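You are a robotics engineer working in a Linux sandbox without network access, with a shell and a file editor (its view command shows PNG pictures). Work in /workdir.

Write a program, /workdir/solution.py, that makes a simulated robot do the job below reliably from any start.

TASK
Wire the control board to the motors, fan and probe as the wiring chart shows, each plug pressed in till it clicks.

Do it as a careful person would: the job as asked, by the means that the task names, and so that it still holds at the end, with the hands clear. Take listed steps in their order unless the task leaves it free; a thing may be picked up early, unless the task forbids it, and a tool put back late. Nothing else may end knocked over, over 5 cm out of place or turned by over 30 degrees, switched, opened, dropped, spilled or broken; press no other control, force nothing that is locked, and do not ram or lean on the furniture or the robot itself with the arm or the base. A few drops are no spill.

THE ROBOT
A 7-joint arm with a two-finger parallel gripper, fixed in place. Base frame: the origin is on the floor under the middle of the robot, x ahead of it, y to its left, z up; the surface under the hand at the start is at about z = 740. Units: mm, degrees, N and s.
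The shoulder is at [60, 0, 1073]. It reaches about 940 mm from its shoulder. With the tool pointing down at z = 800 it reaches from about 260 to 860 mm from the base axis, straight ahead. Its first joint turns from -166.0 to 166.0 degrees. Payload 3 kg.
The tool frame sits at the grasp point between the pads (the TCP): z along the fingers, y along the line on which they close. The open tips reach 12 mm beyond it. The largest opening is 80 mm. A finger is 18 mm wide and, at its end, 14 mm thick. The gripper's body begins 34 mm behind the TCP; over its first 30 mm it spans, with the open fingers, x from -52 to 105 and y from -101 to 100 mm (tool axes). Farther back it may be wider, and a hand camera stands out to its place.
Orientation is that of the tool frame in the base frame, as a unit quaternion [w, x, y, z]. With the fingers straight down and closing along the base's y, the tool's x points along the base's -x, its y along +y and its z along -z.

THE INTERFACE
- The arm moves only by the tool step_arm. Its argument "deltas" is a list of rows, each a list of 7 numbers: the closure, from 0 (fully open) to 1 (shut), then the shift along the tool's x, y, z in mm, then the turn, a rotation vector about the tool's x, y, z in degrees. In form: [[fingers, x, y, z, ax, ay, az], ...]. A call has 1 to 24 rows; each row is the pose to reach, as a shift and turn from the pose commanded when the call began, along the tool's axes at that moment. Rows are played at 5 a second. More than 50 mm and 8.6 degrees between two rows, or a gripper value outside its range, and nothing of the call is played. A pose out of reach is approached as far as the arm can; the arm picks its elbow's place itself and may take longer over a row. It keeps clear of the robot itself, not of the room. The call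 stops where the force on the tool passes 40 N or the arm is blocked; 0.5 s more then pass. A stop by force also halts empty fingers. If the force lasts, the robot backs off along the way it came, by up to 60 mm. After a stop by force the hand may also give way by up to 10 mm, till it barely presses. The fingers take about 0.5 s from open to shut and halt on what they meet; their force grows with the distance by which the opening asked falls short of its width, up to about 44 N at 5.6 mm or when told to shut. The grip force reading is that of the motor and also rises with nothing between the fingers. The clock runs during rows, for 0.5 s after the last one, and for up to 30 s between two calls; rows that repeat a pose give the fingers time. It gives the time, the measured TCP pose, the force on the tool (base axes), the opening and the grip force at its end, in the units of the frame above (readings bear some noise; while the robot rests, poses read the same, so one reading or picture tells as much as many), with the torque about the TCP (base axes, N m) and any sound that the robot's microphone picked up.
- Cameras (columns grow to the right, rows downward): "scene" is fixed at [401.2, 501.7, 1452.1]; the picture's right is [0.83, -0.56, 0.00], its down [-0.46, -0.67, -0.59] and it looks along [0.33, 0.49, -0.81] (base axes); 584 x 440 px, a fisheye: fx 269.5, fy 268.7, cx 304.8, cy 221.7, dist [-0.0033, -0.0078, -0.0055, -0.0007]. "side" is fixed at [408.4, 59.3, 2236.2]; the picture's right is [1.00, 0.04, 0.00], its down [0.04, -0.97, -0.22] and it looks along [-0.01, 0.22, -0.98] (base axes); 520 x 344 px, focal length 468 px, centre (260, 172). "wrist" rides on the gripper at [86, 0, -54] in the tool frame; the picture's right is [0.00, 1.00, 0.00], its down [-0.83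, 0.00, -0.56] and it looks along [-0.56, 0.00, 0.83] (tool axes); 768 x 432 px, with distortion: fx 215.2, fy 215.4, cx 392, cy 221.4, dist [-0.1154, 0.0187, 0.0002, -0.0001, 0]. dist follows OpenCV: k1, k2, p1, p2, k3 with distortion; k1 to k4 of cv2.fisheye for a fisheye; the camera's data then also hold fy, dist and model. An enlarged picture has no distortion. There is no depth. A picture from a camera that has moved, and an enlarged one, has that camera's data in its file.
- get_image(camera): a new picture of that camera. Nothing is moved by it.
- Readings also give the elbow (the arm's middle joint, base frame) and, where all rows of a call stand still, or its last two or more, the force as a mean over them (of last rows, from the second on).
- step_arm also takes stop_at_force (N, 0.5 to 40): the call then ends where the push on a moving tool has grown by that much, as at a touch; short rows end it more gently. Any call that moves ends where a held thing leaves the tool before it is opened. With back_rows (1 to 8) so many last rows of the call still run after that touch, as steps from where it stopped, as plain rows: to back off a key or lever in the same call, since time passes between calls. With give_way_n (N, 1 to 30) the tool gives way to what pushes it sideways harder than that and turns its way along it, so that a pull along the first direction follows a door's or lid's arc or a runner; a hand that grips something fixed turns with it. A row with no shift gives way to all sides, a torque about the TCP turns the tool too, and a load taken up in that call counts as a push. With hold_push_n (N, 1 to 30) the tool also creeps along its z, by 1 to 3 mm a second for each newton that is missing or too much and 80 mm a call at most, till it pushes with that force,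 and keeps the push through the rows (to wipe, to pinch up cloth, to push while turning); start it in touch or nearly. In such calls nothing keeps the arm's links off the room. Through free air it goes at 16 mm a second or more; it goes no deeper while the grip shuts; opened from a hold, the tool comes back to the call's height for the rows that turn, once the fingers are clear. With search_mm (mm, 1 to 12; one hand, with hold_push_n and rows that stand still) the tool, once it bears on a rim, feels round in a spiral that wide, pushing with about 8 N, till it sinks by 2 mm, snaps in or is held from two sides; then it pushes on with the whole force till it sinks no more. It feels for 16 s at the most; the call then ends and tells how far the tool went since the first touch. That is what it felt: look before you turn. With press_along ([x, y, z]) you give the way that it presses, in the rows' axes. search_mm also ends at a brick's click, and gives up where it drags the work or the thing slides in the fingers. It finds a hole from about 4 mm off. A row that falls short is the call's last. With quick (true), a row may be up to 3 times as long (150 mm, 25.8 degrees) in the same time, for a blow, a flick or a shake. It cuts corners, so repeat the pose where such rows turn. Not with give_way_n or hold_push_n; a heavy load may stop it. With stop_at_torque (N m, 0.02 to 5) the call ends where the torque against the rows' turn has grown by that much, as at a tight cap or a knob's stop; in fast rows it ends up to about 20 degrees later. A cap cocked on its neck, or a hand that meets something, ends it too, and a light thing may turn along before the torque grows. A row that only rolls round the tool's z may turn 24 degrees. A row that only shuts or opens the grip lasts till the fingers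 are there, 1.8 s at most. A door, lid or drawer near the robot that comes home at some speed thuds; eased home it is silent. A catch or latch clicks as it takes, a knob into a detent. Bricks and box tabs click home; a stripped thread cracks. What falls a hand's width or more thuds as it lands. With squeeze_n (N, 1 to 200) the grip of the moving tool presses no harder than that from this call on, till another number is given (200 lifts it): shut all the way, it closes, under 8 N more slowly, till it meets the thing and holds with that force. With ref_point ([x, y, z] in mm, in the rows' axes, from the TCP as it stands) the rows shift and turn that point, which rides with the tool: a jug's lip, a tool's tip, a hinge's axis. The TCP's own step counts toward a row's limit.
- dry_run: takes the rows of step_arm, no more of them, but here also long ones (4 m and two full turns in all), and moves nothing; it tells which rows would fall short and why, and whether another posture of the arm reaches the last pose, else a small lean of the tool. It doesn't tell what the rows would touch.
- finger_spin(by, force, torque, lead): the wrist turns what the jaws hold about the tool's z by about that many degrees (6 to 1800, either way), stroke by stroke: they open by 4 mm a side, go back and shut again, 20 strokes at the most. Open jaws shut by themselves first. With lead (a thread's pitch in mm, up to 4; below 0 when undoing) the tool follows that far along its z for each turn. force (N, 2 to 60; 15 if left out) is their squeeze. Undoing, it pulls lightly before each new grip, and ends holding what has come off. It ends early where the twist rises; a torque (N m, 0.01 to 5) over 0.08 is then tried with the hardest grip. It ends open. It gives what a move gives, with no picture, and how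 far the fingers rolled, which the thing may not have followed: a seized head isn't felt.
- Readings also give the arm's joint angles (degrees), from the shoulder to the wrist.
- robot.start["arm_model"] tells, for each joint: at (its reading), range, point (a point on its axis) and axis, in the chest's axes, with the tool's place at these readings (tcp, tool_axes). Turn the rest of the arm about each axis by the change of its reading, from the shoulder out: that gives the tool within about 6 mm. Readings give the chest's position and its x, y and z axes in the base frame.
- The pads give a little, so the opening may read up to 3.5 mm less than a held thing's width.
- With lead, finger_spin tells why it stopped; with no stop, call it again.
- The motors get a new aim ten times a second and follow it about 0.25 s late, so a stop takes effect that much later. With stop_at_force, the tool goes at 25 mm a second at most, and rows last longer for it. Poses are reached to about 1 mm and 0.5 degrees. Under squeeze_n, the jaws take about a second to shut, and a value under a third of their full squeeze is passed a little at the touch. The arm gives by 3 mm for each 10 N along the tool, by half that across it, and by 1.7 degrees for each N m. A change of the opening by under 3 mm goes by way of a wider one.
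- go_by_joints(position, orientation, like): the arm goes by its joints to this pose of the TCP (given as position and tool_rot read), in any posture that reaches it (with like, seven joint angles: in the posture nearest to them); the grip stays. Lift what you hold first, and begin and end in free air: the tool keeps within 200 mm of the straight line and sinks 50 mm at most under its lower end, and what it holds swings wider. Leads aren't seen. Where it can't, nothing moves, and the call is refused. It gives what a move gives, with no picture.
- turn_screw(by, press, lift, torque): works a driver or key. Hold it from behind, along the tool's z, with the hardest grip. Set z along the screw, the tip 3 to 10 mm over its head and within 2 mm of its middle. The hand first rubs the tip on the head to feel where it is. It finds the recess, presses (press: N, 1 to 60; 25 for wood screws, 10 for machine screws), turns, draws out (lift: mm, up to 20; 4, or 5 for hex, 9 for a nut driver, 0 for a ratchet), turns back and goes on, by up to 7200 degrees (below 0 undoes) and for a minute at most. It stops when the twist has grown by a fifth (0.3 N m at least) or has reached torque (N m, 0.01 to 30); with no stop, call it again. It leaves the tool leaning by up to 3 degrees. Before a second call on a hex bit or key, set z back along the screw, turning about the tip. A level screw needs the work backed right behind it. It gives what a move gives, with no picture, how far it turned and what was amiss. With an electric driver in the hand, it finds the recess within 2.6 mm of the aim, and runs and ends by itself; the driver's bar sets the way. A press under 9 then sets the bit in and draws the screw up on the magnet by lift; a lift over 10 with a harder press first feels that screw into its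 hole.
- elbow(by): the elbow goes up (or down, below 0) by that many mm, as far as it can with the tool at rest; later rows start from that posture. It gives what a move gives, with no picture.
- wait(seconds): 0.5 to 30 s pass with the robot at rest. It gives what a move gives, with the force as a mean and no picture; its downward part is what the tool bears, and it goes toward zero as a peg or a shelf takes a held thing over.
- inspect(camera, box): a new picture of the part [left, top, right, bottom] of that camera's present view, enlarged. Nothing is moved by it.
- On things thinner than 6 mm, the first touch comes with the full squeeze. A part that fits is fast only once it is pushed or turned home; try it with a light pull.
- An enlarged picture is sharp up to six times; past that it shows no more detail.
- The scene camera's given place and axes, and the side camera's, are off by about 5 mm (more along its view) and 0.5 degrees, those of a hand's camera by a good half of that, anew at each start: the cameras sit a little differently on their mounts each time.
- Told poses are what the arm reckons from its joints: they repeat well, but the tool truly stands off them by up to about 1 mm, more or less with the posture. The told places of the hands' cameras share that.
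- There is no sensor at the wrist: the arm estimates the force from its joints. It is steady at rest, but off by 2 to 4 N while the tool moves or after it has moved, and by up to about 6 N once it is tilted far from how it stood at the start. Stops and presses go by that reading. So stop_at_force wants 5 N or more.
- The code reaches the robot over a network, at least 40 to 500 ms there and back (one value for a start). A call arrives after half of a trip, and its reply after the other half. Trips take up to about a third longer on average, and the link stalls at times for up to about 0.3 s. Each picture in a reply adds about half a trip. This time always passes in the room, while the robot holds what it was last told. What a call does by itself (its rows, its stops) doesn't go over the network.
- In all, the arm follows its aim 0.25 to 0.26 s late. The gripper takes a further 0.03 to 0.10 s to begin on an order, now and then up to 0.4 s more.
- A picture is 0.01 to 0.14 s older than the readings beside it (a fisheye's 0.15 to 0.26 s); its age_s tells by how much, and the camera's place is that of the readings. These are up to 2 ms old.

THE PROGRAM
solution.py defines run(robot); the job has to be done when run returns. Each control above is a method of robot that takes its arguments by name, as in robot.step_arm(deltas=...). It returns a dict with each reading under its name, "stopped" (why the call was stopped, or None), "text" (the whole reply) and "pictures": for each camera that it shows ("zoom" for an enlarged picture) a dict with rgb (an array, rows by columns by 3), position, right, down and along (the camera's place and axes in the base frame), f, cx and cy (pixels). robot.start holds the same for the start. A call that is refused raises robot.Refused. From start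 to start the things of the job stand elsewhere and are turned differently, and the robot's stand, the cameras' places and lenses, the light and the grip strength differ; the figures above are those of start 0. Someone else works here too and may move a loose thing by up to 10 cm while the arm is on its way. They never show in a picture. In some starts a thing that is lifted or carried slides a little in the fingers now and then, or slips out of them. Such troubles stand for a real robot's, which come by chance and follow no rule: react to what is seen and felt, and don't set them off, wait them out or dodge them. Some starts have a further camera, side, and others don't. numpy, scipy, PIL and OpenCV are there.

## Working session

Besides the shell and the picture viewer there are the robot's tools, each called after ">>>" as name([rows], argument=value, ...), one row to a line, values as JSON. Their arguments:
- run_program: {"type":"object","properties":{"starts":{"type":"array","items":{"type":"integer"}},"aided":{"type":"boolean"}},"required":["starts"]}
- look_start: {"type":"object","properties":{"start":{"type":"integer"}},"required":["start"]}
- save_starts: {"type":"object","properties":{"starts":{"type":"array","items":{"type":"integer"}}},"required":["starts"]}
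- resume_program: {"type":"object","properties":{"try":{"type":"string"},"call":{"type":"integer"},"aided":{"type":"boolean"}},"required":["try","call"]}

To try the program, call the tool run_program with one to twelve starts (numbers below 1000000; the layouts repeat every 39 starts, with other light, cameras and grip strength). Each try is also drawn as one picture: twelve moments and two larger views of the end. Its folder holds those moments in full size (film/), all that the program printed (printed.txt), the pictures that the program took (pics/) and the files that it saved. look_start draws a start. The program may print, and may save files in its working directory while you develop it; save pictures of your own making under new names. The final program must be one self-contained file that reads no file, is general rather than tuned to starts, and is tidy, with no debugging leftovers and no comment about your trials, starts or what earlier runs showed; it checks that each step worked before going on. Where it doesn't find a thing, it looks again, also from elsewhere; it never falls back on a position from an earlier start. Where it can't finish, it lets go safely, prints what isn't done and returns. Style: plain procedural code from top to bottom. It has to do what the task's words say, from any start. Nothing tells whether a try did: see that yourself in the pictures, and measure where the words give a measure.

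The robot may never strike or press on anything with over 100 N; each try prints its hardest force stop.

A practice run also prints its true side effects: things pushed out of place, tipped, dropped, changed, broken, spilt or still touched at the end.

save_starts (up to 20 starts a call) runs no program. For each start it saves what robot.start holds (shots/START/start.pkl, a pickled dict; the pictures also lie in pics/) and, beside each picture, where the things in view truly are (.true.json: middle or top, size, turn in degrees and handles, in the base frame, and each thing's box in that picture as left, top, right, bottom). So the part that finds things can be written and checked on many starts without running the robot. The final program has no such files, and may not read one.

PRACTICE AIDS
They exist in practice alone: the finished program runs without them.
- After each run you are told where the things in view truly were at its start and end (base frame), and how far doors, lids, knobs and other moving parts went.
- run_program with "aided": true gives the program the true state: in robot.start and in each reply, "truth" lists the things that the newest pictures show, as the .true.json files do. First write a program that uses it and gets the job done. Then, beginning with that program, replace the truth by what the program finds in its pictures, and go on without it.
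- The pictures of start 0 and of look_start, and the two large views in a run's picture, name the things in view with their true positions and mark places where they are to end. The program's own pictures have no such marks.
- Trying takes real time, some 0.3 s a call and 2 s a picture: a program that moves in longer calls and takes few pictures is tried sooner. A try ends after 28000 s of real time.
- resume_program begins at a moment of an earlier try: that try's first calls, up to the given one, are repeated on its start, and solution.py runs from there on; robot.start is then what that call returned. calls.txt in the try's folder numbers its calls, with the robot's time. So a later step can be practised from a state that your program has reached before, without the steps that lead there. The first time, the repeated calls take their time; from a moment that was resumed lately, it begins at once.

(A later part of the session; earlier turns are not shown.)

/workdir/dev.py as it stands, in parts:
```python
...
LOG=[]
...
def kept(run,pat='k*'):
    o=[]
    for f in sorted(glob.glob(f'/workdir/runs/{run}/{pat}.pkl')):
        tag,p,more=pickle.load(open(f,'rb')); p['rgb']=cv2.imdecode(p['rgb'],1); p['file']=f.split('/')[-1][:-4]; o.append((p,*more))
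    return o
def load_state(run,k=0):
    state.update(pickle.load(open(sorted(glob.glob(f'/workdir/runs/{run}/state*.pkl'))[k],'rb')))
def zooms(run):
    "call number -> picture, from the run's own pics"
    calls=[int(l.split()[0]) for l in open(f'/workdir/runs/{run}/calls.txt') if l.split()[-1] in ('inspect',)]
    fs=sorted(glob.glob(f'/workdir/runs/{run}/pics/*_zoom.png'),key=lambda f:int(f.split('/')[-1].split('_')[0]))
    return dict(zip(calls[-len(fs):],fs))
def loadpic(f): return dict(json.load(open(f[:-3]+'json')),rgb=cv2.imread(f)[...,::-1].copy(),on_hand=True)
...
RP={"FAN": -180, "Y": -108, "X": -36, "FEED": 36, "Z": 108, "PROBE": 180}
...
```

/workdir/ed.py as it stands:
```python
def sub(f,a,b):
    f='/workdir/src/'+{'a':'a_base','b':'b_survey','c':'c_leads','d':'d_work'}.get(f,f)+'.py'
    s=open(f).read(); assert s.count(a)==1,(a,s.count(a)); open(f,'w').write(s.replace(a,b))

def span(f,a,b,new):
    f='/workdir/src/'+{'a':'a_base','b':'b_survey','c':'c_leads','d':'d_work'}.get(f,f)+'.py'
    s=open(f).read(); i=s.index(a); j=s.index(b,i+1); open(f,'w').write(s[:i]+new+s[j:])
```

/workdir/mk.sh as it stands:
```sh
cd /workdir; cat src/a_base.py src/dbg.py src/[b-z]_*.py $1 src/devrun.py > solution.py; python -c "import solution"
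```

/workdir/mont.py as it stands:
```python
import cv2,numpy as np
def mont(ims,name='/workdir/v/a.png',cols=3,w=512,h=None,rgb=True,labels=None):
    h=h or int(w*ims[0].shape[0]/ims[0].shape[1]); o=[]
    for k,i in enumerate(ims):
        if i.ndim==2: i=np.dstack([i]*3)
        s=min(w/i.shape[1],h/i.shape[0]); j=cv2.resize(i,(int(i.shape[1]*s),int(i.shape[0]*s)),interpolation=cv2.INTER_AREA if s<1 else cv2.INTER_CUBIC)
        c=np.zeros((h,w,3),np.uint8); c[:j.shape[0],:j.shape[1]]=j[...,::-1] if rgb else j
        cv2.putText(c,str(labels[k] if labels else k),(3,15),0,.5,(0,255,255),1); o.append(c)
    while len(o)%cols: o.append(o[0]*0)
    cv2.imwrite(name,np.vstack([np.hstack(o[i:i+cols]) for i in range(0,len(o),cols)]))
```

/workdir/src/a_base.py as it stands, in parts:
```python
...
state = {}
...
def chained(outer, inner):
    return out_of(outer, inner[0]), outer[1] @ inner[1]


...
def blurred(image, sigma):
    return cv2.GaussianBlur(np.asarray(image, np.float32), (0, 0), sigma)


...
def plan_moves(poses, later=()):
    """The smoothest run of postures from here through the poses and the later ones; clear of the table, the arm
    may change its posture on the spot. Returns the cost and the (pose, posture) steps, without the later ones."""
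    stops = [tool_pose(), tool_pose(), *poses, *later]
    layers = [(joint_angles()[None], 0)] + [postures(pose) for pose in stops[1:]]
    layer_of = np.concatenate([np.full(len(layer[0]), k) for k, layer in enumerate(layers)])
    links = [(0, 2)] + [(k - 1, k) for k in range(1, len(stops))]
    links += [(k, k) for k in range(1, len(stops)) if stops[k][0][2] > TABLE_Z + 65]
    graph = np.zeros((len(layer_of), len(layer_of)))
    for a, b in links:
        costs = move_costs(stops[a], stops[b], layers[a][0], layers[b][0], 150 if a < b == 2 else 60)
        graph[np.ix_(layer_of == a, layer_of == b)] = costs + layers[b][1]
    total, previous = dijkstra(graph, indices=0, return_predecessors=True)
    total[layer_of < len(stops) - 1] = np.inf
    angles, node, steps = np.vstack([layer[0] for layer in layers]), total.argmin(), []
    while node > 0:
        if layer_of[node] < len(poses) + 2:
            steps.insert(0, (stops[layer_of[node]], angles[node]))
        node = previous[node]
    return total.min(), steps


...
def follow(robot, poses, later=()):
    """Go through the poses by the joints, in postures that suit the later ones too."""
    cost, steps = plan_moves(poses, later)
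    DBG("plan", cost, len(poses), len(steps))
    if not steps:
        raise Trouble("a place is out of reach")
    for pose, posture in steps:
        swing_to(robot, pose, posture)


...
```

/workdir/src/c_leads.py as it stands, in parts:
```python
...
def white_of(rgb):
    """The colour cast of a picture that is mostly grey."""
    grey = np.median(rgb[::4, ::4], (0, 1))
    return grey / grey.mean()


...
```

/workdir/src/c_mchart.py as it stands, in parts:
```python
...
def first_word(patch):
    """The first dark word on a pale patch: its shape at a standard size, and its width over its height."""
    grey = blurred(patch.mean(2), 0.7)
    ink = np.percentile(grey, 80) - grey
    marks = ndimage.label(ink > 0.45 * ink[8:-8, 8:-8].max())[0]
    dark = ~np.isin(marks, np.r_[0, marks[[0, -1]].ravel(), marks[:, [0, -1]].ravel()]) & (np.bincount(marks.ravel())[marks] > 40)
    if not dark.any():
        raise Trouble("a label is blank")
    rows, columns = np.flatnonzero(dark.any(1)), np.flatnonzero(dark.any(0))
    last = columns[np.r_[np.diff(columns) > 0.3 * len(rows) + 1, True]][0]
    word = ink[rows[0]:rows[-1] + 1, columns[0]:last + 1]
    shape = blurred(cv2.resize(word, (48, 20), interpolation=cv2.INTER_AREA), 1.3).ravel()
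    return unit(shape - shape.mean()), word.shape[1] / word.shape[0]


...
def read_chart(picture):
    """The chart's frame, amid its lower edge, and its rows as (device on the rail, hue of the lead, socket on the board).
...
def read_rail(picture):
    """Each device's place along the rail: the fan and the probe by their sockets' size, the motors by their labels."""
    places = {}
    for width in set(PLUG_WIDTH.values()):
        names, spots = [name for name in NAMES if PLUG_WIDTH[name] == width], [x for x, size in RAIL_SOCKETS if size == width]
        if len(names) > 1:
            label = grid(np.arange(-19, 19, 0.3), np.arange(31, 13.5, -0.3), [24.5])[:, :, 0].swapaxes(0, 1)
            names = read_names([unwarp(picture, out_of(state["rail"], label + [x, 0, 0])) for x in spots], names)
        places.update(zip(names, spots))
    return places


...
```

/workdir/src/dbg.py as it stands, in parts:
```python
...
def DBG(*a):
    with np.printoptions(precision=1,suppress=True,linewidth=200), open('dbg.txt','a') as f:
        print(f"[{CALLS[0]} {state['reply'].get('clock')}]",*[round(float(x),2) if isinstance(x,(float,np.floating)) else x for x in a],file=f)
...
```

View /workdir/v/a.png

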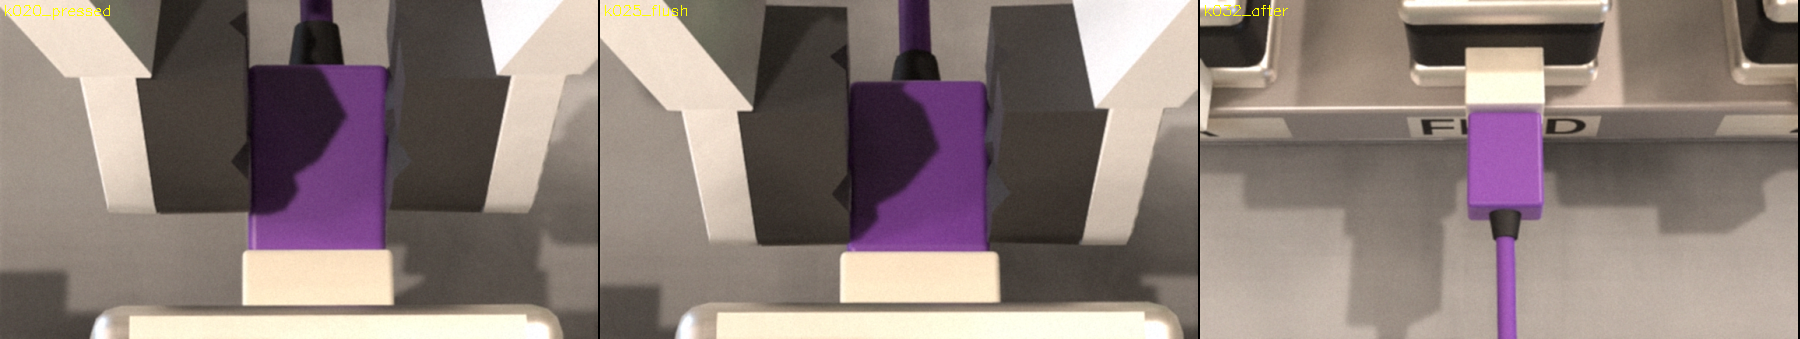

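```bash
cd /workdir && cat > t30.py <<'E'
exec(open('dev.py').read())
PATCH=[]
_rn=read_names
def read_names(patches,names):
    PATCH.append((patches,names))
    try: return _rn(patches,names)
    except Trouble as t:
        print('TROUBLE',t); return list(names)
ALL={}
for r in sorted(glob.glob('runs/02[45]*')):
    r=r[5:]
    K=kept(r,'k*chart')
    if not K or not glob.glob(f'runs/{r}/state*.pkl'): continue
    load_state(r,0); Z=zooms(r)
    for (p,) in K:
        PATCH.clear(); LOG.clear()
        state['white']=white_of(p['rgb'])
        try: read_chart(p)
        except Trouble as t: print(r,t); continue
        c=int(p['file'][1:4])
        if c+1 in Z:
            q=loadpic(Z[c+1]); q['tool']=p['tool']; read_rail(q)
        print(r,p['file'],[min(l[1]) for l in LOG if l[0]=='READ'])
        ALL[r,c]=list(PATCH)
pickle.dump(ALL,open('patches.pkl','wb'))
E
python t30.py
```

```text
024_start120 k017_chart [0.56, 0.55, 0.72]
024_start121 k017_chart [0.57, 0.59, 0.68]
024_start124 k017_chart [0.58, 0.55, 0.67]
024_start125 k017_chart [0.56, 0.57, 0.66]
024_start127 k017_chart [0.56, 0.55, 0.71]
024_start129 k021_chart [0.56, 0.56, 0.72]
024_start132 k017_chart [0.61, 0.54, 0.68]
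024_start133 k017_chart [0.57, 0.56, 0.67]
024_start134 k016_chart [0.55, 0.57, 0.61]
024_start135 k017_chart [0.57, 0.6, 0.67]
025_start138 k017_chart [0.57, 0.61, 0.69]
025_start139 k017_chart [0.57, 0.55, 0.66]
025_start140 k017_chart [0.57, 0.57, 0.67]
025_start141 k017_chart [0.56, 0.56, 0.66]
TROUBLE the labels could not be read
025_start142 k017_chart [-1.67, 0.56]
025_start142 k021_chart [0.57, 0.56, 0.65]
TROUBLE a label is blank
025_start144 k017_chart [0.56, 0.56]
025_start144 k022_chart [0.56, 0.57, 0.71]
025_start145 k017_chart [0.57, 0.56, 0.72]
025_start147 k017_chart [0.17, 0.57, 0.67]
025_start148 k017_chart [0.61, 0.61, 0.73]
025_start149 k016_chart [0.61, 0.57, 0.68]
025_start150 k017_chart [0.57, 0.56, 0.68]
025_start151 k017_chart [0.57, 0.56, 0.67]
```

```bash
cd /workdir && cat > t31.py <<'E'
exec(open('dev.py').read())
A=pickle.load(open('patches.pkl','rb'))
ims=[]
for key,k in ((('025_start142',17),0),(('025_start147',17),0),(('025_start144',17),2),(('025_start145',17),2)):
    ims+= [cv2.resize(p,(400,130),interpolation=cv2.INTER_CUBIC) for p in A[key][k][0][:4]]
mont(ims,cols=4,w=400)
E
python t31.py
```

```text
(no output)
```

View /workdir/v/a.png

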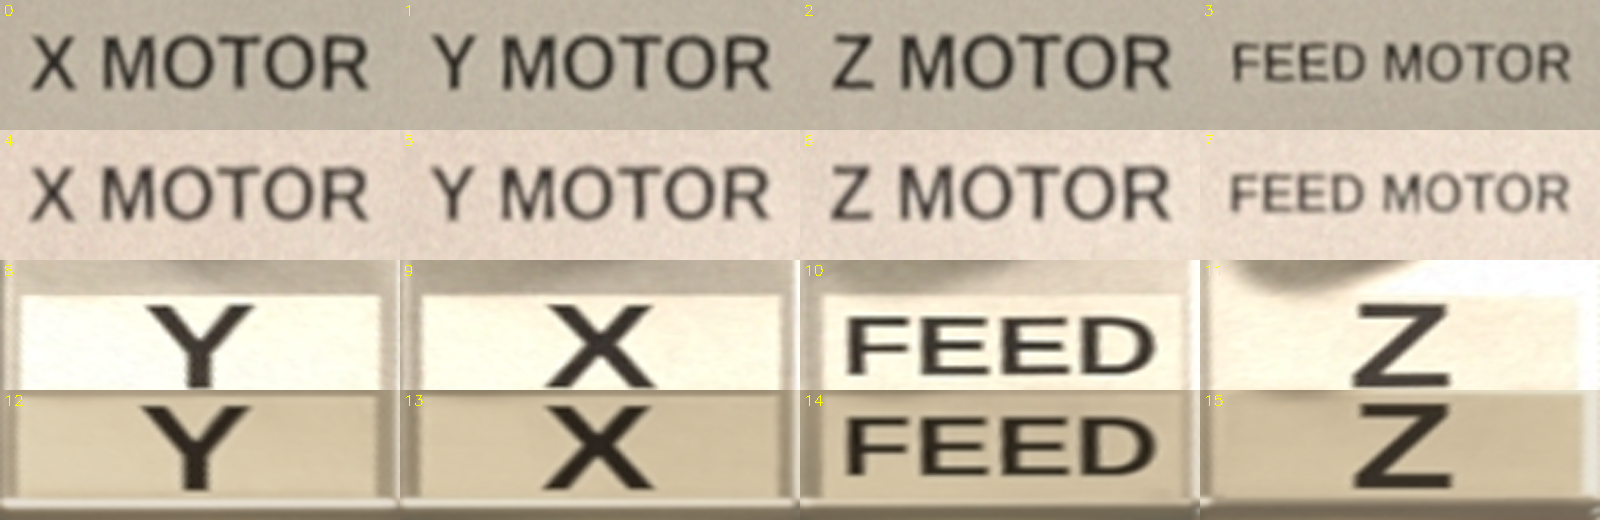

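```bash
cd /workdir && python - <<'E'
from ed import *
sub('c_mchart','[marks] > 40)','[marks] > 12)')
sub('c_mchart','np.arange(-19, 19, 0.3), np.arange(31, 13.5, -0.3)','np.arange(-20, 20, 0.3), np.arange(33, 11.5, -0.3)')
E
python t30.py
cat > t32.py <<'E'
exec(open('dev.py').read())
from collections import Counter
C=Counter()
for r in sorted(glob.glob('runs/02[45]*')):
    r=r[5:]
    K=kept(r,'k*chart')
    if not K or not glob.glob(f'runs/{r}/state*.pkl'): continue
    load_state(r,0); Z=zooms(r); rail=state['rail']
    for (p,) in K:
        c=int(p['file'][1:4])
        if c+1 in Z:
            q=loadpic(Z[c+1]); q['tool']=p['tool']
            for d in [(0,0),(0,1.5),(0,-1.5),(0,3),(0,-3),(2,0),(-2,0)]:
                state['rail']=chained(rail,([*d,0],np.eye(3))); LOG.clear()
                try: ok='ok' if read_rail(q)==RP else 'WRONG'; ok+='' if min(LOG[0][1])>.45 else '-weak'
                except Trouble as t: ok=str(t)
                C[d,ok]+=1
for k in sorted(C): print(k,C[k])
E
python t32.py
```

```text
024_start120 k017_chart [0.56, 0.55, 0.71]
024_start121 k017_chart [0.57, 0.59, 0.71]
024_start124 k017_chart [0.58, 0.55, 0.68]
024_start125 k017_chart [0.56, 0.57, 0.67]
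024_start127 k017_chart [0.56, 0.55, 0.72]
024_start129 k021_chart [0.56, 0.56, 0.67]
024_start132 k017_chart [0.61, 0.54, 0.6]
024_start133 k017_chart [0.57, 0.56, 0.68]
024_start134 k016_chart [0.55, 0.57, 0.65]
TROUBLE the labels could not be read
024_start135 k017_chart [0.57, 0.6, -0.25]
025_start138 k017_chart [0.57, 0.61, 0.72]
025_start139 k017_chart [0.57, 0.55, 0.67]
025_start140 k017_chart [0.57, 0.57, 0.67]
025_start141 k017_chart [0.56, 0.56, 0.67]
TROUBLE the labels could not be read
025_start142 k017_chart [-1.67, 0.56]
025_start142 k021_chart [0.57, 0.56, 0.66]
025_start144 k017_chart [0.56, 0.56, 0.68]
025_start144 k022_chart [0.56, 0.57, 0.19]
025_start145 k017_chart [0.57, 0.56, 0.66]
025_start147 k017_chart [0.17, 0.57, 0.65]
025_start148 k017_chart [0.61, 0.61, 0.57]
025_start149 k016_chart [0.61, 0.57, 0.72]
025_start150 k017_chart [0.57, 0.56, 0.41]
025_start151 k017_chart [0.57, 0.56, 0.71]
((-2, 0), 'ok') 21
((-2, 0), 'ok-weak') 1
((-2, 0), 'the labels could not be read') 1
((0, -3), 'ok') 21
((0, -3), 'ok-weak') 1
((0, -3), 'the labels could not be read') 1
((0, -1.5), 'ok') 21
((0, -1.5), 'ok-weak') 1
((0, -1.5), 'the labels could not be read') 1
((0, 0), 'ok') 20
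((0, 0), 'ok-weak') 2
((0, 0), 'the labels could not be read') 1
((0, 1.5), 'ok') 21
((0, 1.5), 'the labels could not be read') 2
((0, 3), 'a label is blank') 4
((0, 3), 'ok') 19
((2, 0), 'ok') 21
((2, 0), 'the labels could not be read') 2
```

```bash
cd /workdir && cat > t31.py <<'E'
exec(open('dev.py').read())
A=pickle.load(open('patches.pkl','rb'))
ims=[]
def show(patch):
    grey = blurred(patch.mean(2), 0.7)
    ink = np.percentile(grey, 80) - grey
    marks = ndimage.label(ink > 0.45 * ink[8:-8, 8:-8].max())[0]
    dark = ~np.isin(marks, np.r_[0, marks[[0, -1]].ravel(), marks[:, [0, -1]].ravel()]) & (np.bincount(marks.ravel())[marks] > 12)
    im=patch.copy(); im[dark]=(255,0,0); im[(marks>0)&~dark]=(0,0,255)
    c=np.flatnonzero(dark.any(0)); print(dark.any(1).sum(),np.diff(c)[np.diff(c)>1])
    return cv2.resize(im,(400,150),interpolation=cv2.INTER_NEAREST)
for key,k in ((('025_start142',17),0),(('025_start147',17),0),(('025_start144',22),2),(('024_start135',17),2),(('025_start150',17),2)):
    ims+= [show(p) for p in A[key][k][0][:4]]
mont(ims,cols=4,w=400)
E
python t31.py
```

```text
21 [14  5  3  3  5]
20 [13  5  4  4  5]
21 [14  4  3  3  4]
14 [ 6  5  5 10  4  5  4  4]
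20 [14  4  4  4  5]
20 [14  4  4  3  5]
20 [14  5  4  4  5]
14 [5 5 6 9 4 4 4 4]
38 []
42 [22]
26 [6 5 4]
38 []
39 []
41 [9]
27 [5 6 5]
38 []
41 []
38 []
25 [5 5 5]
38 []
```

View /workdir/v/a.png

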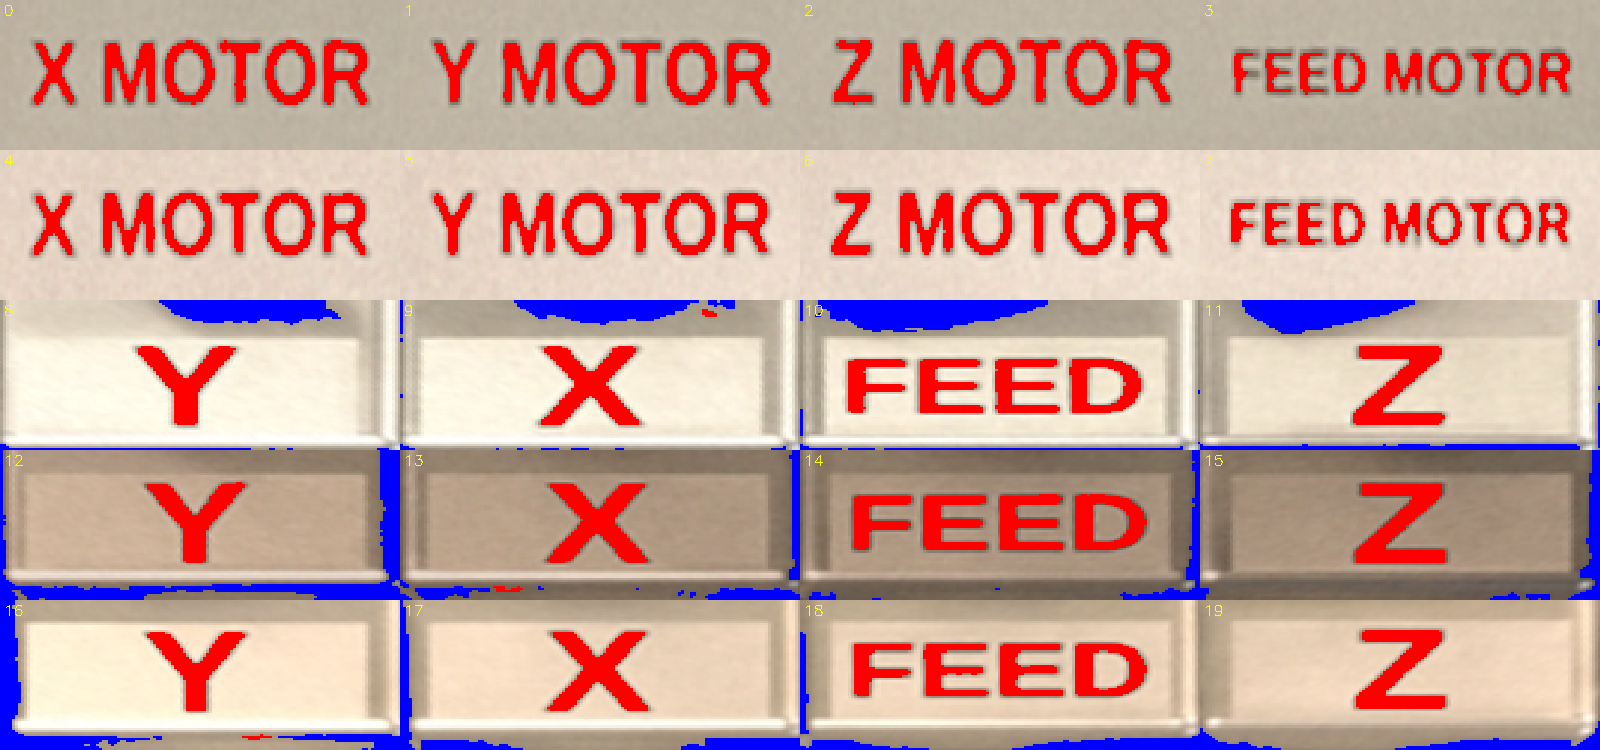

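```bash
cd /workdir && python - <<'E'
from ed import *
span('c_mchart','    dark = ~np.isin(marks','    if not dark.any()','''    rim, third = np.r_[0, marks[[0, -1]].ravel(), marks[:, [0, -1]].ravel()], len(marks) // 3
    dark = np.isin(marks, np.setdiff1d(marks[third:-third, 12:-12], rim)) & (np.bincount(marks.ravel())[marks] > 25)
''')
sub('c_mchart','np.diff(columns) > 0.3 * len(rows) + 1','np.diff(columns) > 0.52 * len(rows)')
E
python t30.py | awk '{printf "%s ", $0; if(NR%2==0)print ""}'; python t32.py
```

```text
024_start120 k017_chart [0.56, 0.55, 0.71] 024_start121 k017_chart [0.57, 0.59, 0.71] 
024_start124 k017_chart [0.58, 0.55, 0.68] 024_start125 k017_chart [0.56, 0.57, 0.67] 
024_start127 k017_chart [0.56, 0.55, 0.72] 024_start129 k021_chart [0.56, 0.56, 0.67] 
024_start132 k017_chart [0.61, 0.54, 0.73] 024_start133 k017_chart [0.57, 0.56, 0.68] 
024_start134 k016_chart [0.55, 0.57, 0.65] 024_start135 k017_chart [0.57, 0.6, 0.71] 
025_start138 k017_chart [0.57, 0.61, 0.72] 025_start139 k017_chart [0.57, 0.55, 0.67] 
025_start140 k017_chart [0.57, 0.57, 0.67] 025_start141 k017_chart [0.56, 0.56, 0.67] 
025_start142 k017_chart [0.55, 0.56] 025_start142 k021_chart [0.57, 0.56, 0.66] 
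025_start144 k017_chart [0.56, 0.56, 0.68] 025_start144 k022_chart [0.56, 0.57, 0.68] 
025_start145 k017_chart [0.57, 0.56, 0.66] 025_start147 k017_chart [0.56, 0.57, 0.65] 
025_start148 k017_chart [0.61, 0.61, 0.67] 025_start149 k016_chart [0.61, 0.57, 0.72] 
025_start150 k017_chart [0.57, 0.56, 0.62] 025_start151 k017_chart [0.57, 0.56, 0.71] 
((-2, 0), 'ok') 23
((0, -3), 'ok') 23
((0, -1.5), 'ok') 23
((0, 0), 'ok') 23
((0, 1.5), 'ok') 23
((0, 3), 'a label is blank') 4
((0, 3), 'ok') 19
((2, 0), 'ok') 23
```

```bash
cd /workdir && python - <<'E'
from ed import *
sub('a','''    may change its posture on the spot. Returns the cost and the (pose, posture) steps, without the later ones."""''','''    may change its posture on the spot. Returns the (pose, posture) steps, without the later ones."""''')
sub('a','    return total.min(), steps','    DBG("plan", total.min(), len(poses), len(steps))\n    return steps')
sub('a','''    cost, steps = plan_moves(poses, later)
    DBG("plan", cost, len(poses), len(steps))
''','''    steps = plan_moves(poses, later)
''')
E
cat > final.py <<'E'
import glob,re
text=''.join(open(f).read() for f in sorted(glob.glob('/workdir/src/[a-z]_*.py')))
lines=[l for l in text.split('\n') if 'DBG' not in l]
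open('/workdir/final_solution.py','w').write('\n'.join(lines).rstrip()+'\n')
E
python final.py; python -c "import final_solution"; wc final_solution.py; sh mk.sh; cp -r src src_032
```

```text
 1432  8847 70644 final_solution.py
```

>>> run_program(starts=[162,172,175,193,156,157,158,161,165,167,169,170])

```text
start 162: the program ran to its end; ended at 670 s after 414 calls; force stops 0; side effects: none; picture: runs/032_start162/film.png
truly, at the start (base frame, mm): yellow lead middle [545.0, 132.0, 742.0]; yellow plug middle [478.0, 253.0, 745.0], turned 29.0 degrees; yellow plug middle [612.0, 11.0, 745.0], turned -151.0 degrees; green lead middle [53.0, 573.0, 742.0]; green plug middle [-5.0, 699.0, 745.0], turned 26.0 degrees; green plug middle [115.0, 449.0, 745.0], turned -154.0 degrees; blue lead middle [120.0, 566.0, 742.0]; blue plug middle [18.0, 659.0, 748.0], turned 51.0 degrees; blue plug middle [226.0, 477.0, 745.0], turned -130.0 degrees; purple lead middle [565.0, 307.0, 742.0]; purple plug middle [458.0, 394.0, 745.0], turned 48.0 degrees; purple plug middle [673.0, 220.0, 745.0], turned -130.0 degrees; red lead middle [611.0, 250.0, 743.0]; red plug middle [692.0, 137.0, 745.0], turned -141.0 degrees; orange lead middle [254.0, 681.0, 742.0]; orange plug middle [193.0, 805.0, 745.0], turned 25.0 degrees
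truly, at the end (base frame, mm): yellow lead middle [367.0, 445.0, 792.0]; yellow plug middle [329.0, 435.0, 775.0], turned 135.0 degrees; yellow plug middle [417.0, 510.0, 776.0], turned -45.0 degrees; green lead middle [333.0, 461.0, 789.0]; green plug middle [349.0, 413.0, 776.0], turned 135.0 degrees; green plug middle [366.0, 561.0, 776.0], turned -45.0 degrees; blue lead middle [423.0, 367.0, 778.0]; blue plug middle [372.0, 391.0, 776.0], turned 137.0 degrees; blue plug middle [518.0, 408.0, 776.0], turned -45.0 degrees; purple lead middle [409.0, 398.0, 797.0]; purple plug middle [393.0, 372.0, 775.0], turned 135.0 degrees; purple plug middle [468.0, 459.0, 776.0], turned -45.0 degrees; red lead middle [303.0, 498.0, 784.0]; red plug middle [315.0, 612.0, 776.0], turned -45.0 degrees; red plug middle [292.0, 416.0, 774.0], turned 135.0 degrees; orange lead middle [457.0, 333.0, 778.0]
All twelve plugs clicked home.

start 172: the program ran to its end; ended at 732 s after 405 calls; force stops 0; side effects: none; picture: runs/032_start172/film.png
truly, at the start (base frame, mm): yellow lead middle [591.0, 188.0, 742.0]; yellow plug middle [466.0, 248.0, 745.0], turned 65.0 degrees; yellow plug middle [717.0, 129.0, 745.0], turned -115.0 degrees; green lead middle [88.0, 569.0, 742.0]; green plug middle [-13.0, 664.0, 745.0], turned 48.0 degrees; green plug middle [192.0, 478.0, 745.0], turned -132.0 degrees; blue lead middle [217.0, 691.0, 743.0]; blue plug middle [172.0, 822.0, 745.0], turned 23.0 degrees; blue plug middle [261.0, 560.0, 745.0], turned -163.0 degrees; purple lead middle [486.0, 215.0, 742.0]; purple plug middle [361.0, 274.0, 745.0], turned 65.0 degrees; purple plug middle [612.0, 158.0, 745.0], turned -115.0 degrees; red lead middle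 [646.0, 363.0, 742.0]; red plug middle [519.0, 418.0, 745.0], turned 66.0 degrees; red plug middle [772.0, 305.0, 745.0], turned -114.0 degrees; orange lead middle [311.0, 605.0, 742.0]
truly, at the end (base frame, mm): yellow lead middle [392.0, 481.0, 787.0]; yellow plug middle [365.0, 471.0, 775.0], turned 135.0 degrees; yellow plug middle [452.0, 545.0, 776.0], turned -45.0 degrees; green lead middle [368.0, 498.0, 788.0]; green plug middle [385.0, 449.0, 776.0], turned 135.0 degrees; green plug middle [401.0, 596.0, 777.0], turned -45.0 degrees; blue lead middle [456.0, 407.0, 785.0]; blue plug middle [406.0, 427.0, 776.0], turned 135.0 degrees; blue plug middle [554.0, 443.0, 777.0], turned -45.0 degrees; purple lead middle [447.0, 422.0, 782.0]; purple plug middle [428.0, 407.0, 775.0], turned 135.0 degrees; purple plug middle [503.0, 494.0, 776.0], turned -45.0 degrees; red lead middle [339.0, 532.0, 779.0]; red plug middle [327.0, 452.0, 775.0], turned 136.0 degrees; red plug middle [350.0, 647.0, 776.0], turned -45.0 degrees; orange lead middle [489.0, 381.0, 780.0]
All twelve plugs clicked home.

start 175: the program ran to its end; ended at 622 s after 432 calls; force stops 0; side effects: none; picture: runs/032_start175/film.png
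truly, at the start (base frame, mm): yellow lead middle [520.0, 121.0, 742.0]; yellow plug middle [426.0, 222.0, 745.0], turned 43.0 degrees; yellow plug middle [615.0, 20.0, 745.0], turned -137.0 degrees; green lead middle [147.0, 657.0, 742.0]; green plug middle [38.0, 742.0, 745.0], turned 53.0 degrees; green plug middle [259.0, 575.0, 745.0], turned -127.0 degrees; blue lead middle [109.0, 543.0, 742.0]; blue plug middle [-6.0, 620.0, 745.0], turned 57.0 degrees; blue plug middle [227.0, 471.0, 745.0], turned -123.0 degrees; purple lead middle [587.0, 165.0, 742.0]; purple plug middle [475.0, 247.0, 745.0], turned 54.0 degrees; purple plug middle [699.0, 83.0, 745.0], turned -126.0 degrees; red lead middle [586.0, 306.0, 742.0]; red plug middle [534.0, 434.0, 745.0], turned 21.0 degrees; red plug middle [635.0, 176.0, 745.0], turned -159.0 degrees; orange lead middle [349.0, 626.0, 742.0]
truly, at the end (base frame, mm): yellow lead middle [399.0, 480.0, 794.0]; yellow plug middle [365.0, 471.0, 775.0], turned 135.0 degrees; yellow plug middle [452.0, 545.0, 776.0], turned -44.0 degrees; green lead middle [392.0, 500.0, 788.0]; green plug middle [385.0, 449.0, 775.0], turned 135.0 degrees; green plug middle [401.0, 597.0, 776.0], turned -45.0 degrees; blue lead middle [457.0, 410.0, 786.0]; blue plug middle [407.0, 427.0, 776.0], turned 137.0 degrees; blue plug middle [554.0, 443.0, 777.0], turned -45.0 degrees; purple lead middle [447.0, 426.0, 785.0]; purple plug middle [503.0, 495.0, 777.0], turned -45.0 degrees; purple plug middle [428.0, 407.0, 775.0], turned 135.0 degrees; red lead middle [337.0, 531.0, 781.0]; red plug middle [327.0, 452.0, 775.0], turned 135.0 degrees; red plug middle [350.0, 647.0, 776.0], turned -45.0 degrees; orange lead middle [488.0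, 379.0, 781.0]
All twelve plugs clicked home.

start 193: the program ran to its end; ended at 750 s after 414 calls; force stops 0; side effects: none; picture: runs/032_start193/film.png
truly, at the start (base frame, mm): yellow lead middle [452.0, 109.0, 742.0]; yellow plug middle [352.0, 205.0, 745.0], turned 46.0 degrees; yellow plug middle [551.0, 12.0, 745.0], turned -134.0 degrees; green lead middle [49.0, 541.0, 742.0]; green plug middle [-15.0, 664.0, 745.0], turned 28.0 degrees; green plug middle [117.0, 420.0, 745.0], turned -152.0 degrees; blue lead middle [203.0, 588.0, 742.0]; blue plug middle [83.0, 657.0, 745.0], turned 61.0 degrees; blue plug middle [326.0, 524.0, 745.0], turned -119.0 degrees; purple lead middle [497.0, 171.0, 742.0]; purple plug middle [422.0, 287.0, 745.0], turned 33.0 degrees; purple plug middle [572.0, 55.0, 745.0], turned -147.0 degrees; red lead middle [625.0, 237.0, 742.0]; red plug middle [513.0, 318.0, 745.0], turned 53.0 degrees; red plug middle [735.0, 153.0, 745.0], turned -127.0 degrees; orange lead middle [172.0, 663.0, 742.0]
truly, at the end (base frame, mm): yellow lead middle [368.0, 448.0, 791.0]; yellow plug middle [330.0, 436.0, 775.0], turned 135.0 degrees; yellow plug middle [417.0, 510.0, 776.0], turned -45.0 degrees; green lead middle [333.0, 465.0, 790.0]; green plug middle [349.0, 414.0, 776.0], turned 134.0 degrees; green plug middle [366.0, 561.0, 776.0], turned -45.0 degrees; blue lead middle [421.0, 374.0, 788.0]; blue plug middle [519.0, 408.0, 776.0], turned -45.0 degrees; blue plug middle [371.0, 392.0, 775.0], turned 135.0 degrees; purple lead middle [409.0, 396.0, 797.0]; purple plug middle [393.0, 372.0, 775.0], turned 135.0 degrees; purple plug middle [468.0, 459.0, 776.0], turned -45.0 degrees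; red lead middle [302.0, 496.0, 780.0]; red plug middle [292.0, 416.0, 775.0], turned 135.0 degrees; red plug middle [315.0, 612.0, 776.0], turned -45.0 degrees; orange lead middle [453.0, 345.0, 781.0]
All twelve plugs clicked home.

start 156: the program ran to its end; ended at 621 s after 406 calls; force stops 0; side effects: none; picture: runs/032_start156/film.png
truly, at the start (base frame, mm): yellow lead middle [748.0, 181.0, 742.0]; yellow plug middle [620.0, 235.0, 745.0], turned 67.0 degrees; yellow plug middle [875.0, 127.0, 745.0], turned -114.0 degrees; green lead middle [243.0, 562.0, 742.0]; green plug middle [130.0, 643.0, 745.0], turned 55.0 degrees; green plug middle [359.0, 486.0, 745.0], turned -125.0 degrees; blue lead middle [336.0, 613.0, 742.0]; blue plug middle [212.0, 675.0, 745.0], turned 64.0 degrees; blue plug middle [462.0, 555.0, 745.0], turned -116.0 degrees; purple lead middle [759.0, 262.0, 744.0]; purple plug middle [715.0, 393.0, 745.0], turned 13.0 degrees; purple plug middle [809.0, 133.0, 745.0], turned -161.0 degrees; red lead middle [766.0, 320.0, 742.0]; red plug middle [669.0, 418.0, 745.0], turned 38.0 degrees; red plug middle [863.0, 222.0, 745.0], turned -137.0 degrees; orange lead middle [424.0, 682.0, 742.0]
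truly, at the end (base frame, mm): yellow lead middle [532.0, 487.0, 797.0]; yellow plug middle [593.0, 546.0, 776.0], turned -45.0 degrees; yellow plug middle [506.0, 471.0, 775.0], turned 135.0 degrees; green lead middle [510.0, 497.0, 791.0]; green plug middle [526.0, 448.0, 776.0], turned 135.0 degrees; green plug middle [542.0, 597.0, 776.0], turned -45.0 degrees; blue lead middle [600.0, 408.0, 787.0]; blue plug middle [695.0, 444.0, 776.0], turned -45.0 degrees; blue plug middle [549.0, 426.0, 776.0], turned 137.0 degrees; purple lead middle [586.0, 432.0, 797.0]; purple plug middle [570.0, 407.0, 775.0], turned 135.0 degrees; purple plug middle [644.0, 495.0, 776.0], turned -45.0 degrees; red lead middle [479.0, 531.0, 780.0]; red plug middle [469.0, 452.0, 775.0], turned 135.0 degrees; red plug middle [492.0, 647.0, 776.0], turned -45.0 degrees; orange lead middle [631.0, 377.0, 777.0]
All twelve plugs clicked home.

start 157: the program ran to its end; ended at 754 s after 407 calls; force stops 0; side effects: none; picture: runs/032_start157/film.png
truly, at the start (base frame, mm): yellow lead middle [571.0, 156.0, 742.0]; yellow plug middle [476.0, 256.0, 745.0], turned 44.0 degrees; yellow plug middle [666.0, 55.0, 745.0], turned -136.0 degrees; green lead middle [295.0, 504.0, 742.0]; green plug middle [241.0, 632.0, 745.0], turned 24.0 degrees; green plug middle [354.0, 379.0, 745.0], turned -156.0 degrees; blue lead middle [179.0, 564.0, 742.0]; blue plug middle [112.0, 685.0, 745.0], turned 30.0 degrees; blue plug middle [251.0, 446.0, 745.0], turned -150.0 degrees; purple lead middle [652.0, 234.0, 742.0]; purple plug middle [566.0, 342.0, 745.0], turned 39.0 degrees; purple plug middle [740.0, 127.0, 745.0], turned -141.0 degrees; red lead middle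 [705.0, 214.0, 742.0]; red plug middle [611.0, 316.0, 745.0], turned 42.0 degrees; red plug middle [796.0, 110.0, 745.0], turned -138.0 degrees; orange lead middle [283.0, 707.0, 742.0]
truly, at the end (base frame, mm): yellow lead middle [470.0, 487.0, 792.0]; yellow plug middle [435.0, 471.0, 775.0], turned 135.0 degrees; yellow plug middle [523.0, 546.0, 776.0], turned -45.0 degrees; green lead middle [441.0, 501.0, 795.0]; green plug middle [472.0, 597.0, 776.0], turned -45.0 degrees; green plug middle [456.0, 449.0, 775.0], turned 135.0 degrees; blue lead middle [525.0, 411.0, 785.0]; blue plug middle [477.0, 428.0, 775.0], turned 135.0 degrees; blue plug middle [625.0, 444.0, 776.0], turned -45.0 degrees; purple lead middle [505.0, 443.0, 788.0]; purple plug middle [499.0, 407.0, 775.0], turned 135.0 degrees; purple plug middle [574.0, 495.0, 776.0], turned -45.0 degrees; red lead middle [407.0, 532.0, 780.0]; red plug middle [398.0, 452.0, 775.0], turned 135.0 degrees; red plug middle [421.0, 647.0, 776.0], turned -45.0 degrees; orange lead middle [560.0, 379.0, 777.0]
All twelve plugs clicked home.

start 158: the program ran to its end; ended at 769 s after 406 calls; force stops 0; side effects: none; picture: runs/032_start158/film.png
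truly, at the start (base frame, mm): yellow lead middle [602.0, 165.0, 742.0]; yellow plug middle [542.0, 290.0, 745.0], turned 26.0 degrees; yellow plug middle [662.0, 40.0, 745.0], turned -154.0 degrees; green lead middle [75.0, 559.0, 742.0]; green plug middle [-5.0, 672.0, 745.0], turned 36.0 degrees; green plug middle [159.0, 449.0, 745.0], turned -144.0 degrees; blue lead middle [297.0, 566.0, 742.0]; blue plug middle [173.0, 628.0, 745.0], turned 65.0 degrees; blue plug middle [424.0, 509.0, 745.0], turned -115.0 degrees; purple lead middle [480.0, 175.0, 742.0]; purple plug middle [365.0, 253.0, 745.0], turned 56.0 degrees; purple plug middle [595.0, 98.0, 745.0], turned -124.0 degrees; red lead middle [660.0, 312.0, 742.0]; red plug middle [563.0, 410.0, 745.0], turned 44.0 degrees; red plug middle [755.0, 211.0, 745.0], turned -136.0 degrees; orange lead middle [275.0, 705.0, 742.0]
truly, at the end (base frame, mm): yellow lead middle [393.0, 486.0, 796.0]; yellow plug middle [452.0, 545.0, 776.0], turned -45.0 degrees; yellow plug middle [365.0, 471.0, 775.0], turned 136.0 degrees; green lead middle [368.0, 498.0, 790.0]; green plug middle [385.0, 449.0, 775.0], turned 135.0 degrees; green plug middle [401.0, 596.0, 776.0], turned -45.0 degrees; blue lead middle [456.0, 408.0, 785.0]; blue plug middle [554.0, 444.0, 776.0], turned -45.0 degrees; blue plug middle [406.0, 427.0, 775.0], turned 135.0 degrees; purple lead middle [447.0, 425.0, 783.0]; purple plug middle [428.0, 407.0, 775.0], turned 135.0 degrees; purple plug middle [503.0, 495.0, 776.0], turned -45.0 degrees; red lead middle [340.0, 532.0, 778.0]; red plug middle [328.0, 452.0, 775.0], turned 135.0 degrees; red plug middle [350.0, 647.0, 776.0], turned -45.0 degrees; orange lead middle [488.0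, 380.0, 780.0]
All twelve plugs clicked home.

start 161: the program ran to its end; ended at 716 s after 415 calls; force stops 0; side effects: none; picture: runs/032_start161/film.png
truly, at the start (base frame, mm): yellow lead middle [349.0, -297.0, 742.0]; yellow plug middle [335.0, -160.0, 745.0], turned 6.0 degrees; yellow plug middle [363.0, -435.0, 745.0], turned -174.0 degrees; green lead middle [373.0, 237.0, 743.0]; green plug middle [412.0, 370.0, 745.0], turned -12.0 degrees; green plug middle [340.0, 103.0, 745.0], turned 169.0 degrees; blue lead middle [392.0, 238.0, 742.0]; blue plug middle [352.0, 371.0, 745.0], turned 13.0 degrees; blue plug middle [431.0, 106.0, 745.0], turned -170.0 degrees; purple lead middle [467.0, -329.0, 743.0]; purple plug middle [505.0, -196.0, 745.0], turned -15.0 degrees; purple plug middle [431.0, -463.0, 745.0], turned 167.0 degrees; red lead middle [450.0, -354.0, 742.0]; red plug middle [410.0, -222.0, 745.0], turned 10.0 degrees; red plug middle [491.0, -486.0, 745.0], turned -167.0 degrees; orange lead middle [545.0, 148.0, 742.0]
truly, at the end (base frame, mm): yellow lead middle [525.0, -44.0, 792.0]; yellow plug middle [491.0, -25.0, 775.0], turned 90.0 degrees; yellow plug middle [605.0, -34.0, 776.0], turned -90.0 degrees; green lead middle [511.0, -6.0, 791.0]; green plug middle [605.0, 38.0, 776.0], turned -90.0 degrees; green plug middle [490.0, -54.0, 776.0], turned 88.0 degrees; blue lead middle [513.0, -128.0, 786.0]; blue plug middle [605.0, -178.0, 776.0], turned -90.0 degrees; blue plug middle [489.0, -85.0, 776.0], turned 90.0 degrees; purple lead middle [518.0, -99.0, 794.0]; purple plug middle [491.0, -115.0, 775.0], turned 90.0 degrees; purple plug middle [605.0, -106.0, 776.0], turned -90.0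 degrees; red lead middle [515.0, 39.0, 783.0]; red plug middle [605.0, 110.0, 776.0], turned -90.0 degrees; red plug middle [451.0, -12.0, 775.0], turned 90.0 degrees; orange lead middle [514.0, -177.0, 780.0]
All twelve plugs clicked home.

start 165: the program ran to its end; ended at 735 s after 411 calls; force stops 0; side effects: none; picture: runs/032_start165/film.png
truly, at the start (base frame, mm): yellow lead middle [594.0, 147.0, 742.0]; yellow plug middle [481.0, 227.0, 745.0], turned 55.0 degrees; yellow plug middle [707.0, 68.0, 745.0], turned -125.0 degrees; green lead middle [223.0, 550.0, 742.0]; green plug middle [141.0, 662.0, 745.0], turned 37.0 degrees; green plug middle [309.0, 442.0, 745.0], turned -143.0 degrees; blue lead middle [300.0, 649.0, 743.0]; blue plug middle [176.0, 711.0, 745.0], turned 64.0 degrees; blue plug middle [426.0, 591.0, 745.0], turned -116.0 degrees; purple lead middle [745.0, 205.0, 742.0]; purple plug middle [615.0, 253.0, 745.0], turned 70.0 degrees; purple plug middle [875.0, 157.0, 745.0], turned -110.0 degrees; red lead middle [791.0, 264.0, 742.0]; red plug middle [669.0, 330.0, 745.0], turned 61.0 degrees; red plug middle [911.0, 196.0, 745.0], turned -119.0 degrees; orange lead middle [334.0, 655.0, 742.0]
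truly, at the end (base frame, mm): yellow lead middle [496.0, 453.0, 797.0]; yellow plug middle [558.0, 510.0, 776.0], turned -45.0 degrees; yellow plug middle [471.0, 436.0, 775.0], turned 135.0 degrees; green lead middle [475.0, 462.0, 793.0]; green plug middle [491.0, 413.0, 775.0], turned 135.0 degrees; green plug middle [507.0, 561.0, 776.0], turned -45.0 degrees; blue lead middle [562.0, 375.0, 787.0]; blue plug middle [660.0, 408.0, 776.0], turned -45.0 degrees; blue plug middle [512.0, 392.0, 775.0], turned 135.0 degrees; purple lead middle [540.0, 408.0, 789.0]; purple plug middle [609.0, 459.0, 776.0], turned -45.0 degrees; purple plug middle [534.0, 372.0, 775.0], turned 134.0 degrees; red lead middle [443.0, 494.0, 781.0]; red plug middle [433.0, 416.0, 775.0], turned 135.0 degrees; red plug middle [456.0, 612.0, 776.0], turned -45.0 degrees; orange lead middle [596.0, 344.0, 778.0]
All twelve plugs clicked home.

start 167: the program ran to its end; ended at 598 s after 407 calls; force stops 0; side effects: none; picture: runs/032_start167/film.png
truly, at the start (base frame, mm): yellow lead middle [477.0, 129.0, 742.0]; yellow plug middle [353.0, 190.0, 745.0], turned 68.0 degrees; yellow plug middle [595.0, 57.0, 745.0], turned -124.0 degrees; green lead middle [139.0, 496.0, 742.0]; green plug middle [60.0, 610.0, 745.0], turned 36.0 degrees; green plug middle [222.0, 386.0, 745.0], turned -144.0 degrees; blue lead middle [71.0, 534.0, 742.0]; blue plug middle [0.0, 653.0, 745.0], turned 32.0 degrees; blue plug middle [146.0, 417.0, 745.0], turned -148.0 degrees; purple lead middle [417.0, 200.0, 742.0]; purple plug middle [293.0, 261.0, 745.0], turned 64.0 degrees; purple plug middle [542.0, 139.0, 745.0], turned -116.0 degrees; red lead middle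 [554.0, 274.0, 742.0]; red plug middle [479.0, 390.0, 745.0], turned 32.0 degrees; red plug middle [626.0, 155.0, 745.0], turned -148.0 degrees; orange lead middle [194.0, 640.0, 742.0]
truly, at the end (base frame, mm): yellow lead middle [365.0, 445.0, 795.0]; yellow plug middle [329.0, 435.0, 775.0], turned 135.0 degrees; yellow plug middle [417.0, 510.0, 776.0], turned -45.0 degrees; green lead middle [332.0, 462.0, 788.0]; green plug middle [349.0, 413.0, 775.0], turned 135.0 degrees; green plug middle [366.0, 561.0, 776.0], turned -45.0 degrees; blue lead middle [419.0, 376.0, 788.0]; blue plug middle [371.0, 392.0, 775.0], turned 136.0 degrees; blue plug middle [519.0, 408.0, 776.0], turned -45.0 degrees; purple lead middle [395.0, 411.0, 787.0]; purple plug middle [393.0, 372.0, 775.0], turned 135.0 degrees; purple plug middle [468.0, 459.0, 776.0], turned -45.0 degrees; red lead middle [301.0, 496.0, 781.0]; red plug middle [292.0, 416.0, 775.0], turned 136.0 degrees; red plug middle [315.0, 612.0, 776.0], turned -45.0 degrees; orange lead middle [452.0, 343.0, 781.0]
All twelve plugs clicked home.

start 169: the program ran to its end; ended at 67 s after 38 calls; force stops 0; side effects: none; picture: runs/032_start169/film.png
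truly, at the start (base frame, mm): yellow lead middle [636.0, 86.0, 743.0]; yellow plug middle [510.0, 144.0, 745.0], turned 69.0 degrees; yellow plug middle [760.0, 25.0, 745.0], turned -116.0 degrees; green lead middle [152.0, 478.0, 742.0]; green plug middle [66.0, 587.0, 745.0], turned 39.0 degrees; green plug middle [242.0, 373.0, 745.0], turned -141.0 degrees; blue lead middle [202.0, 450.0, 742.0]; blue plug middle [125.0, 565.0, 745.0], turned 35.0 degrees; blue plug middle [284.0, 338.0, 745.0], turned -145.0 degrees; purple lead middle [583.0, 95.0, 742.0]; purple plug middle [486.0, 194.0, 745.0], turned 49.0 degrees; purple plug middle [679.0, -5.0, 745.0], turned -135.0 degrees; red lead middle [659.0, 189.0, 742.0]; red plug middle [590.0, 309.0, 745.0], turned 29.0 degrees; red plug middle [725.0, 67.0, 745.0], turned -151.0 degrees; orange lead middle [364.0, 560.0, 742.0]
truly, at the end (base frame, mm): yellow lead middle [636.0, 86.0, 743.0]; yellow plug middle [510.0, 144.0, 745.0], turned 69.0 degrees; green lead middle [152.0, 478.0, 742.0]; green plug middle [66.0, 587.0, 745.0], turned 39.0 degrees; green plug middle [242.0, 373.0, 745.0], turned -141.0 degrees; blue lead middle [202.0, 450.0, 742.0]; blue plug middle [125.0, 565.0, 745.0], turned 35.0 degrees; blue plug middle [284.0, 338.0, 745.0], turned -145.0 degrees; purple lead middle [583.0, 95.0, 742.0]; purple plug middle [486.0, 194.0, 745.0], turned 49.0 degrees; red lead middle [659.0, 189.0, 742.0]; red plug middle [590.0, 309.0, 745.0], turned 29.0 degrees; orange lead middle [364.0, 560.0, 742.0]; orange plug middle [271.0, 662.0, 745.0], turned 41.0 degrees; orange plug middle [454.0, 455.0, 745.0], turned -139.0 degrees; wiring chart middle [602.0, 692.0, 873.0], turned -46.0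 degrees
Setback: the board's sockets were not made out
Setback: the board's sockets were not made out
Not plugged in: the X lead at the rail, the X lead at the board, the Y lead at the rail, the Y lead at the board, the Z lead at the rail, the Z lead at the board, the FEED lead at the rail, the FEED lead at the board, the FAN lead at the rail, the FAN lead at the board, the PROBE lead at the rail, the PROBE lead at the board

start 170: the program ran to its end; ended at 857 s after 564 calls; force stops 4, the hardest at 72 N; side effects: wb purple lead a on the floor; wb purple lead b on the floor; picture: runs/032_start170/film.png
truly, at the start (base frame, mm): yellow lead middle [505.0, 91.0, 742.0]; yellow plug middle [378.0, 144.0, 745.0], turned 68.0 degrees; yellow plug middle [635.0, 44.0, 745.0], turned -108.0 degrees; green lead middle [131.0, 427.0, 743.0]; green plug middle [15.0, 503.0, 745.0], turned 55.0 degrees; green plug middle [253.0, 363.0, 745.0], turned -115.0 degrees; blue lead middle [280.0, 495.0, 742.0]; blue plug middle [180.0, 590.0, 745.0], turned 48.0 degrees; blue plug middle [384.0, 403.0, 745.0], turned -132.0 degrees; purple lead middle [508.0, 211.0, 742.0]; purple plug middle [469.0, 343.0, 745.0], turned 16.0 degrees; purple plug middle [550.0, 79.0, 745.0], turned -163.0 degrees; red lead middle [622.0, 140.0, 743.0]; red plug middle [493.0, 191.0, 745.0], turned 69.0 degrees; red plug middle [748.0, 83.0, 745.0], turned -113.0 degrees; orange lead middle [223.0, 355.0, 742.0]
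truly, at the end (base frame, mm): yellow lead middle [408.0, 335.0, 789.0]; yellow plug middle [365.0, 329.0, 775.0], turned 135.0 degrees; yellow plug middle [452.0, 404.0, 776.0], turned -45.0 degrees; green lead middle [358.0, 362.0, 780.0]; green plug middle [401.0, 455.0, 776.0], turned -45.0 degrees; green plug middle [385.0, 307.0, 775.0], turned 135.0 degrees; blue lead middle [457.0, 299.0, 782.0]; blue plug middle [554.0, 302.0, 776.0], turned -45.0 degrees; blue plug middle [406.0, 286.0, 775.0], turned 135.0 degrees; purple lead middle [507.0, -143.0, 6.0]; purple plug middle [582.0, -30.0, 7.0], turned 77.0 degrees; purple plug middle [406.0, -236.0, 7.0], turned 1.0 degrees; red lead middle [336.0, 390.0, 781.0]; red plug middle [327.0, 310.0, 775.0], turned 135.0 degrees; red plug middle [350.0, 506.0, 776.0], turned -45.0 degrees; orange lead middle [489.0, 239.0, 779.0]
Setback: the arm was stopped on its way
Setback: the arm was stopped on its way
Setback: the lead is not in sight
Setback: the lead is not in sight
Setback: the lead is not in sight
Setback: the lead is not in sight
Setback: the lead is not in sight
Setback: the lead is not in sight
Setback: the lead is not in sight
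Setback: the lead is not in sight
Setback: the lead is not in sight
Setback: the lead is not in sight
Setback: the lead is not in sight
Setback: the lead is not in sight
Setback: the lead is not in sight
Not plugged in: the FEED lead at the rail, the FEED lead at the board
```

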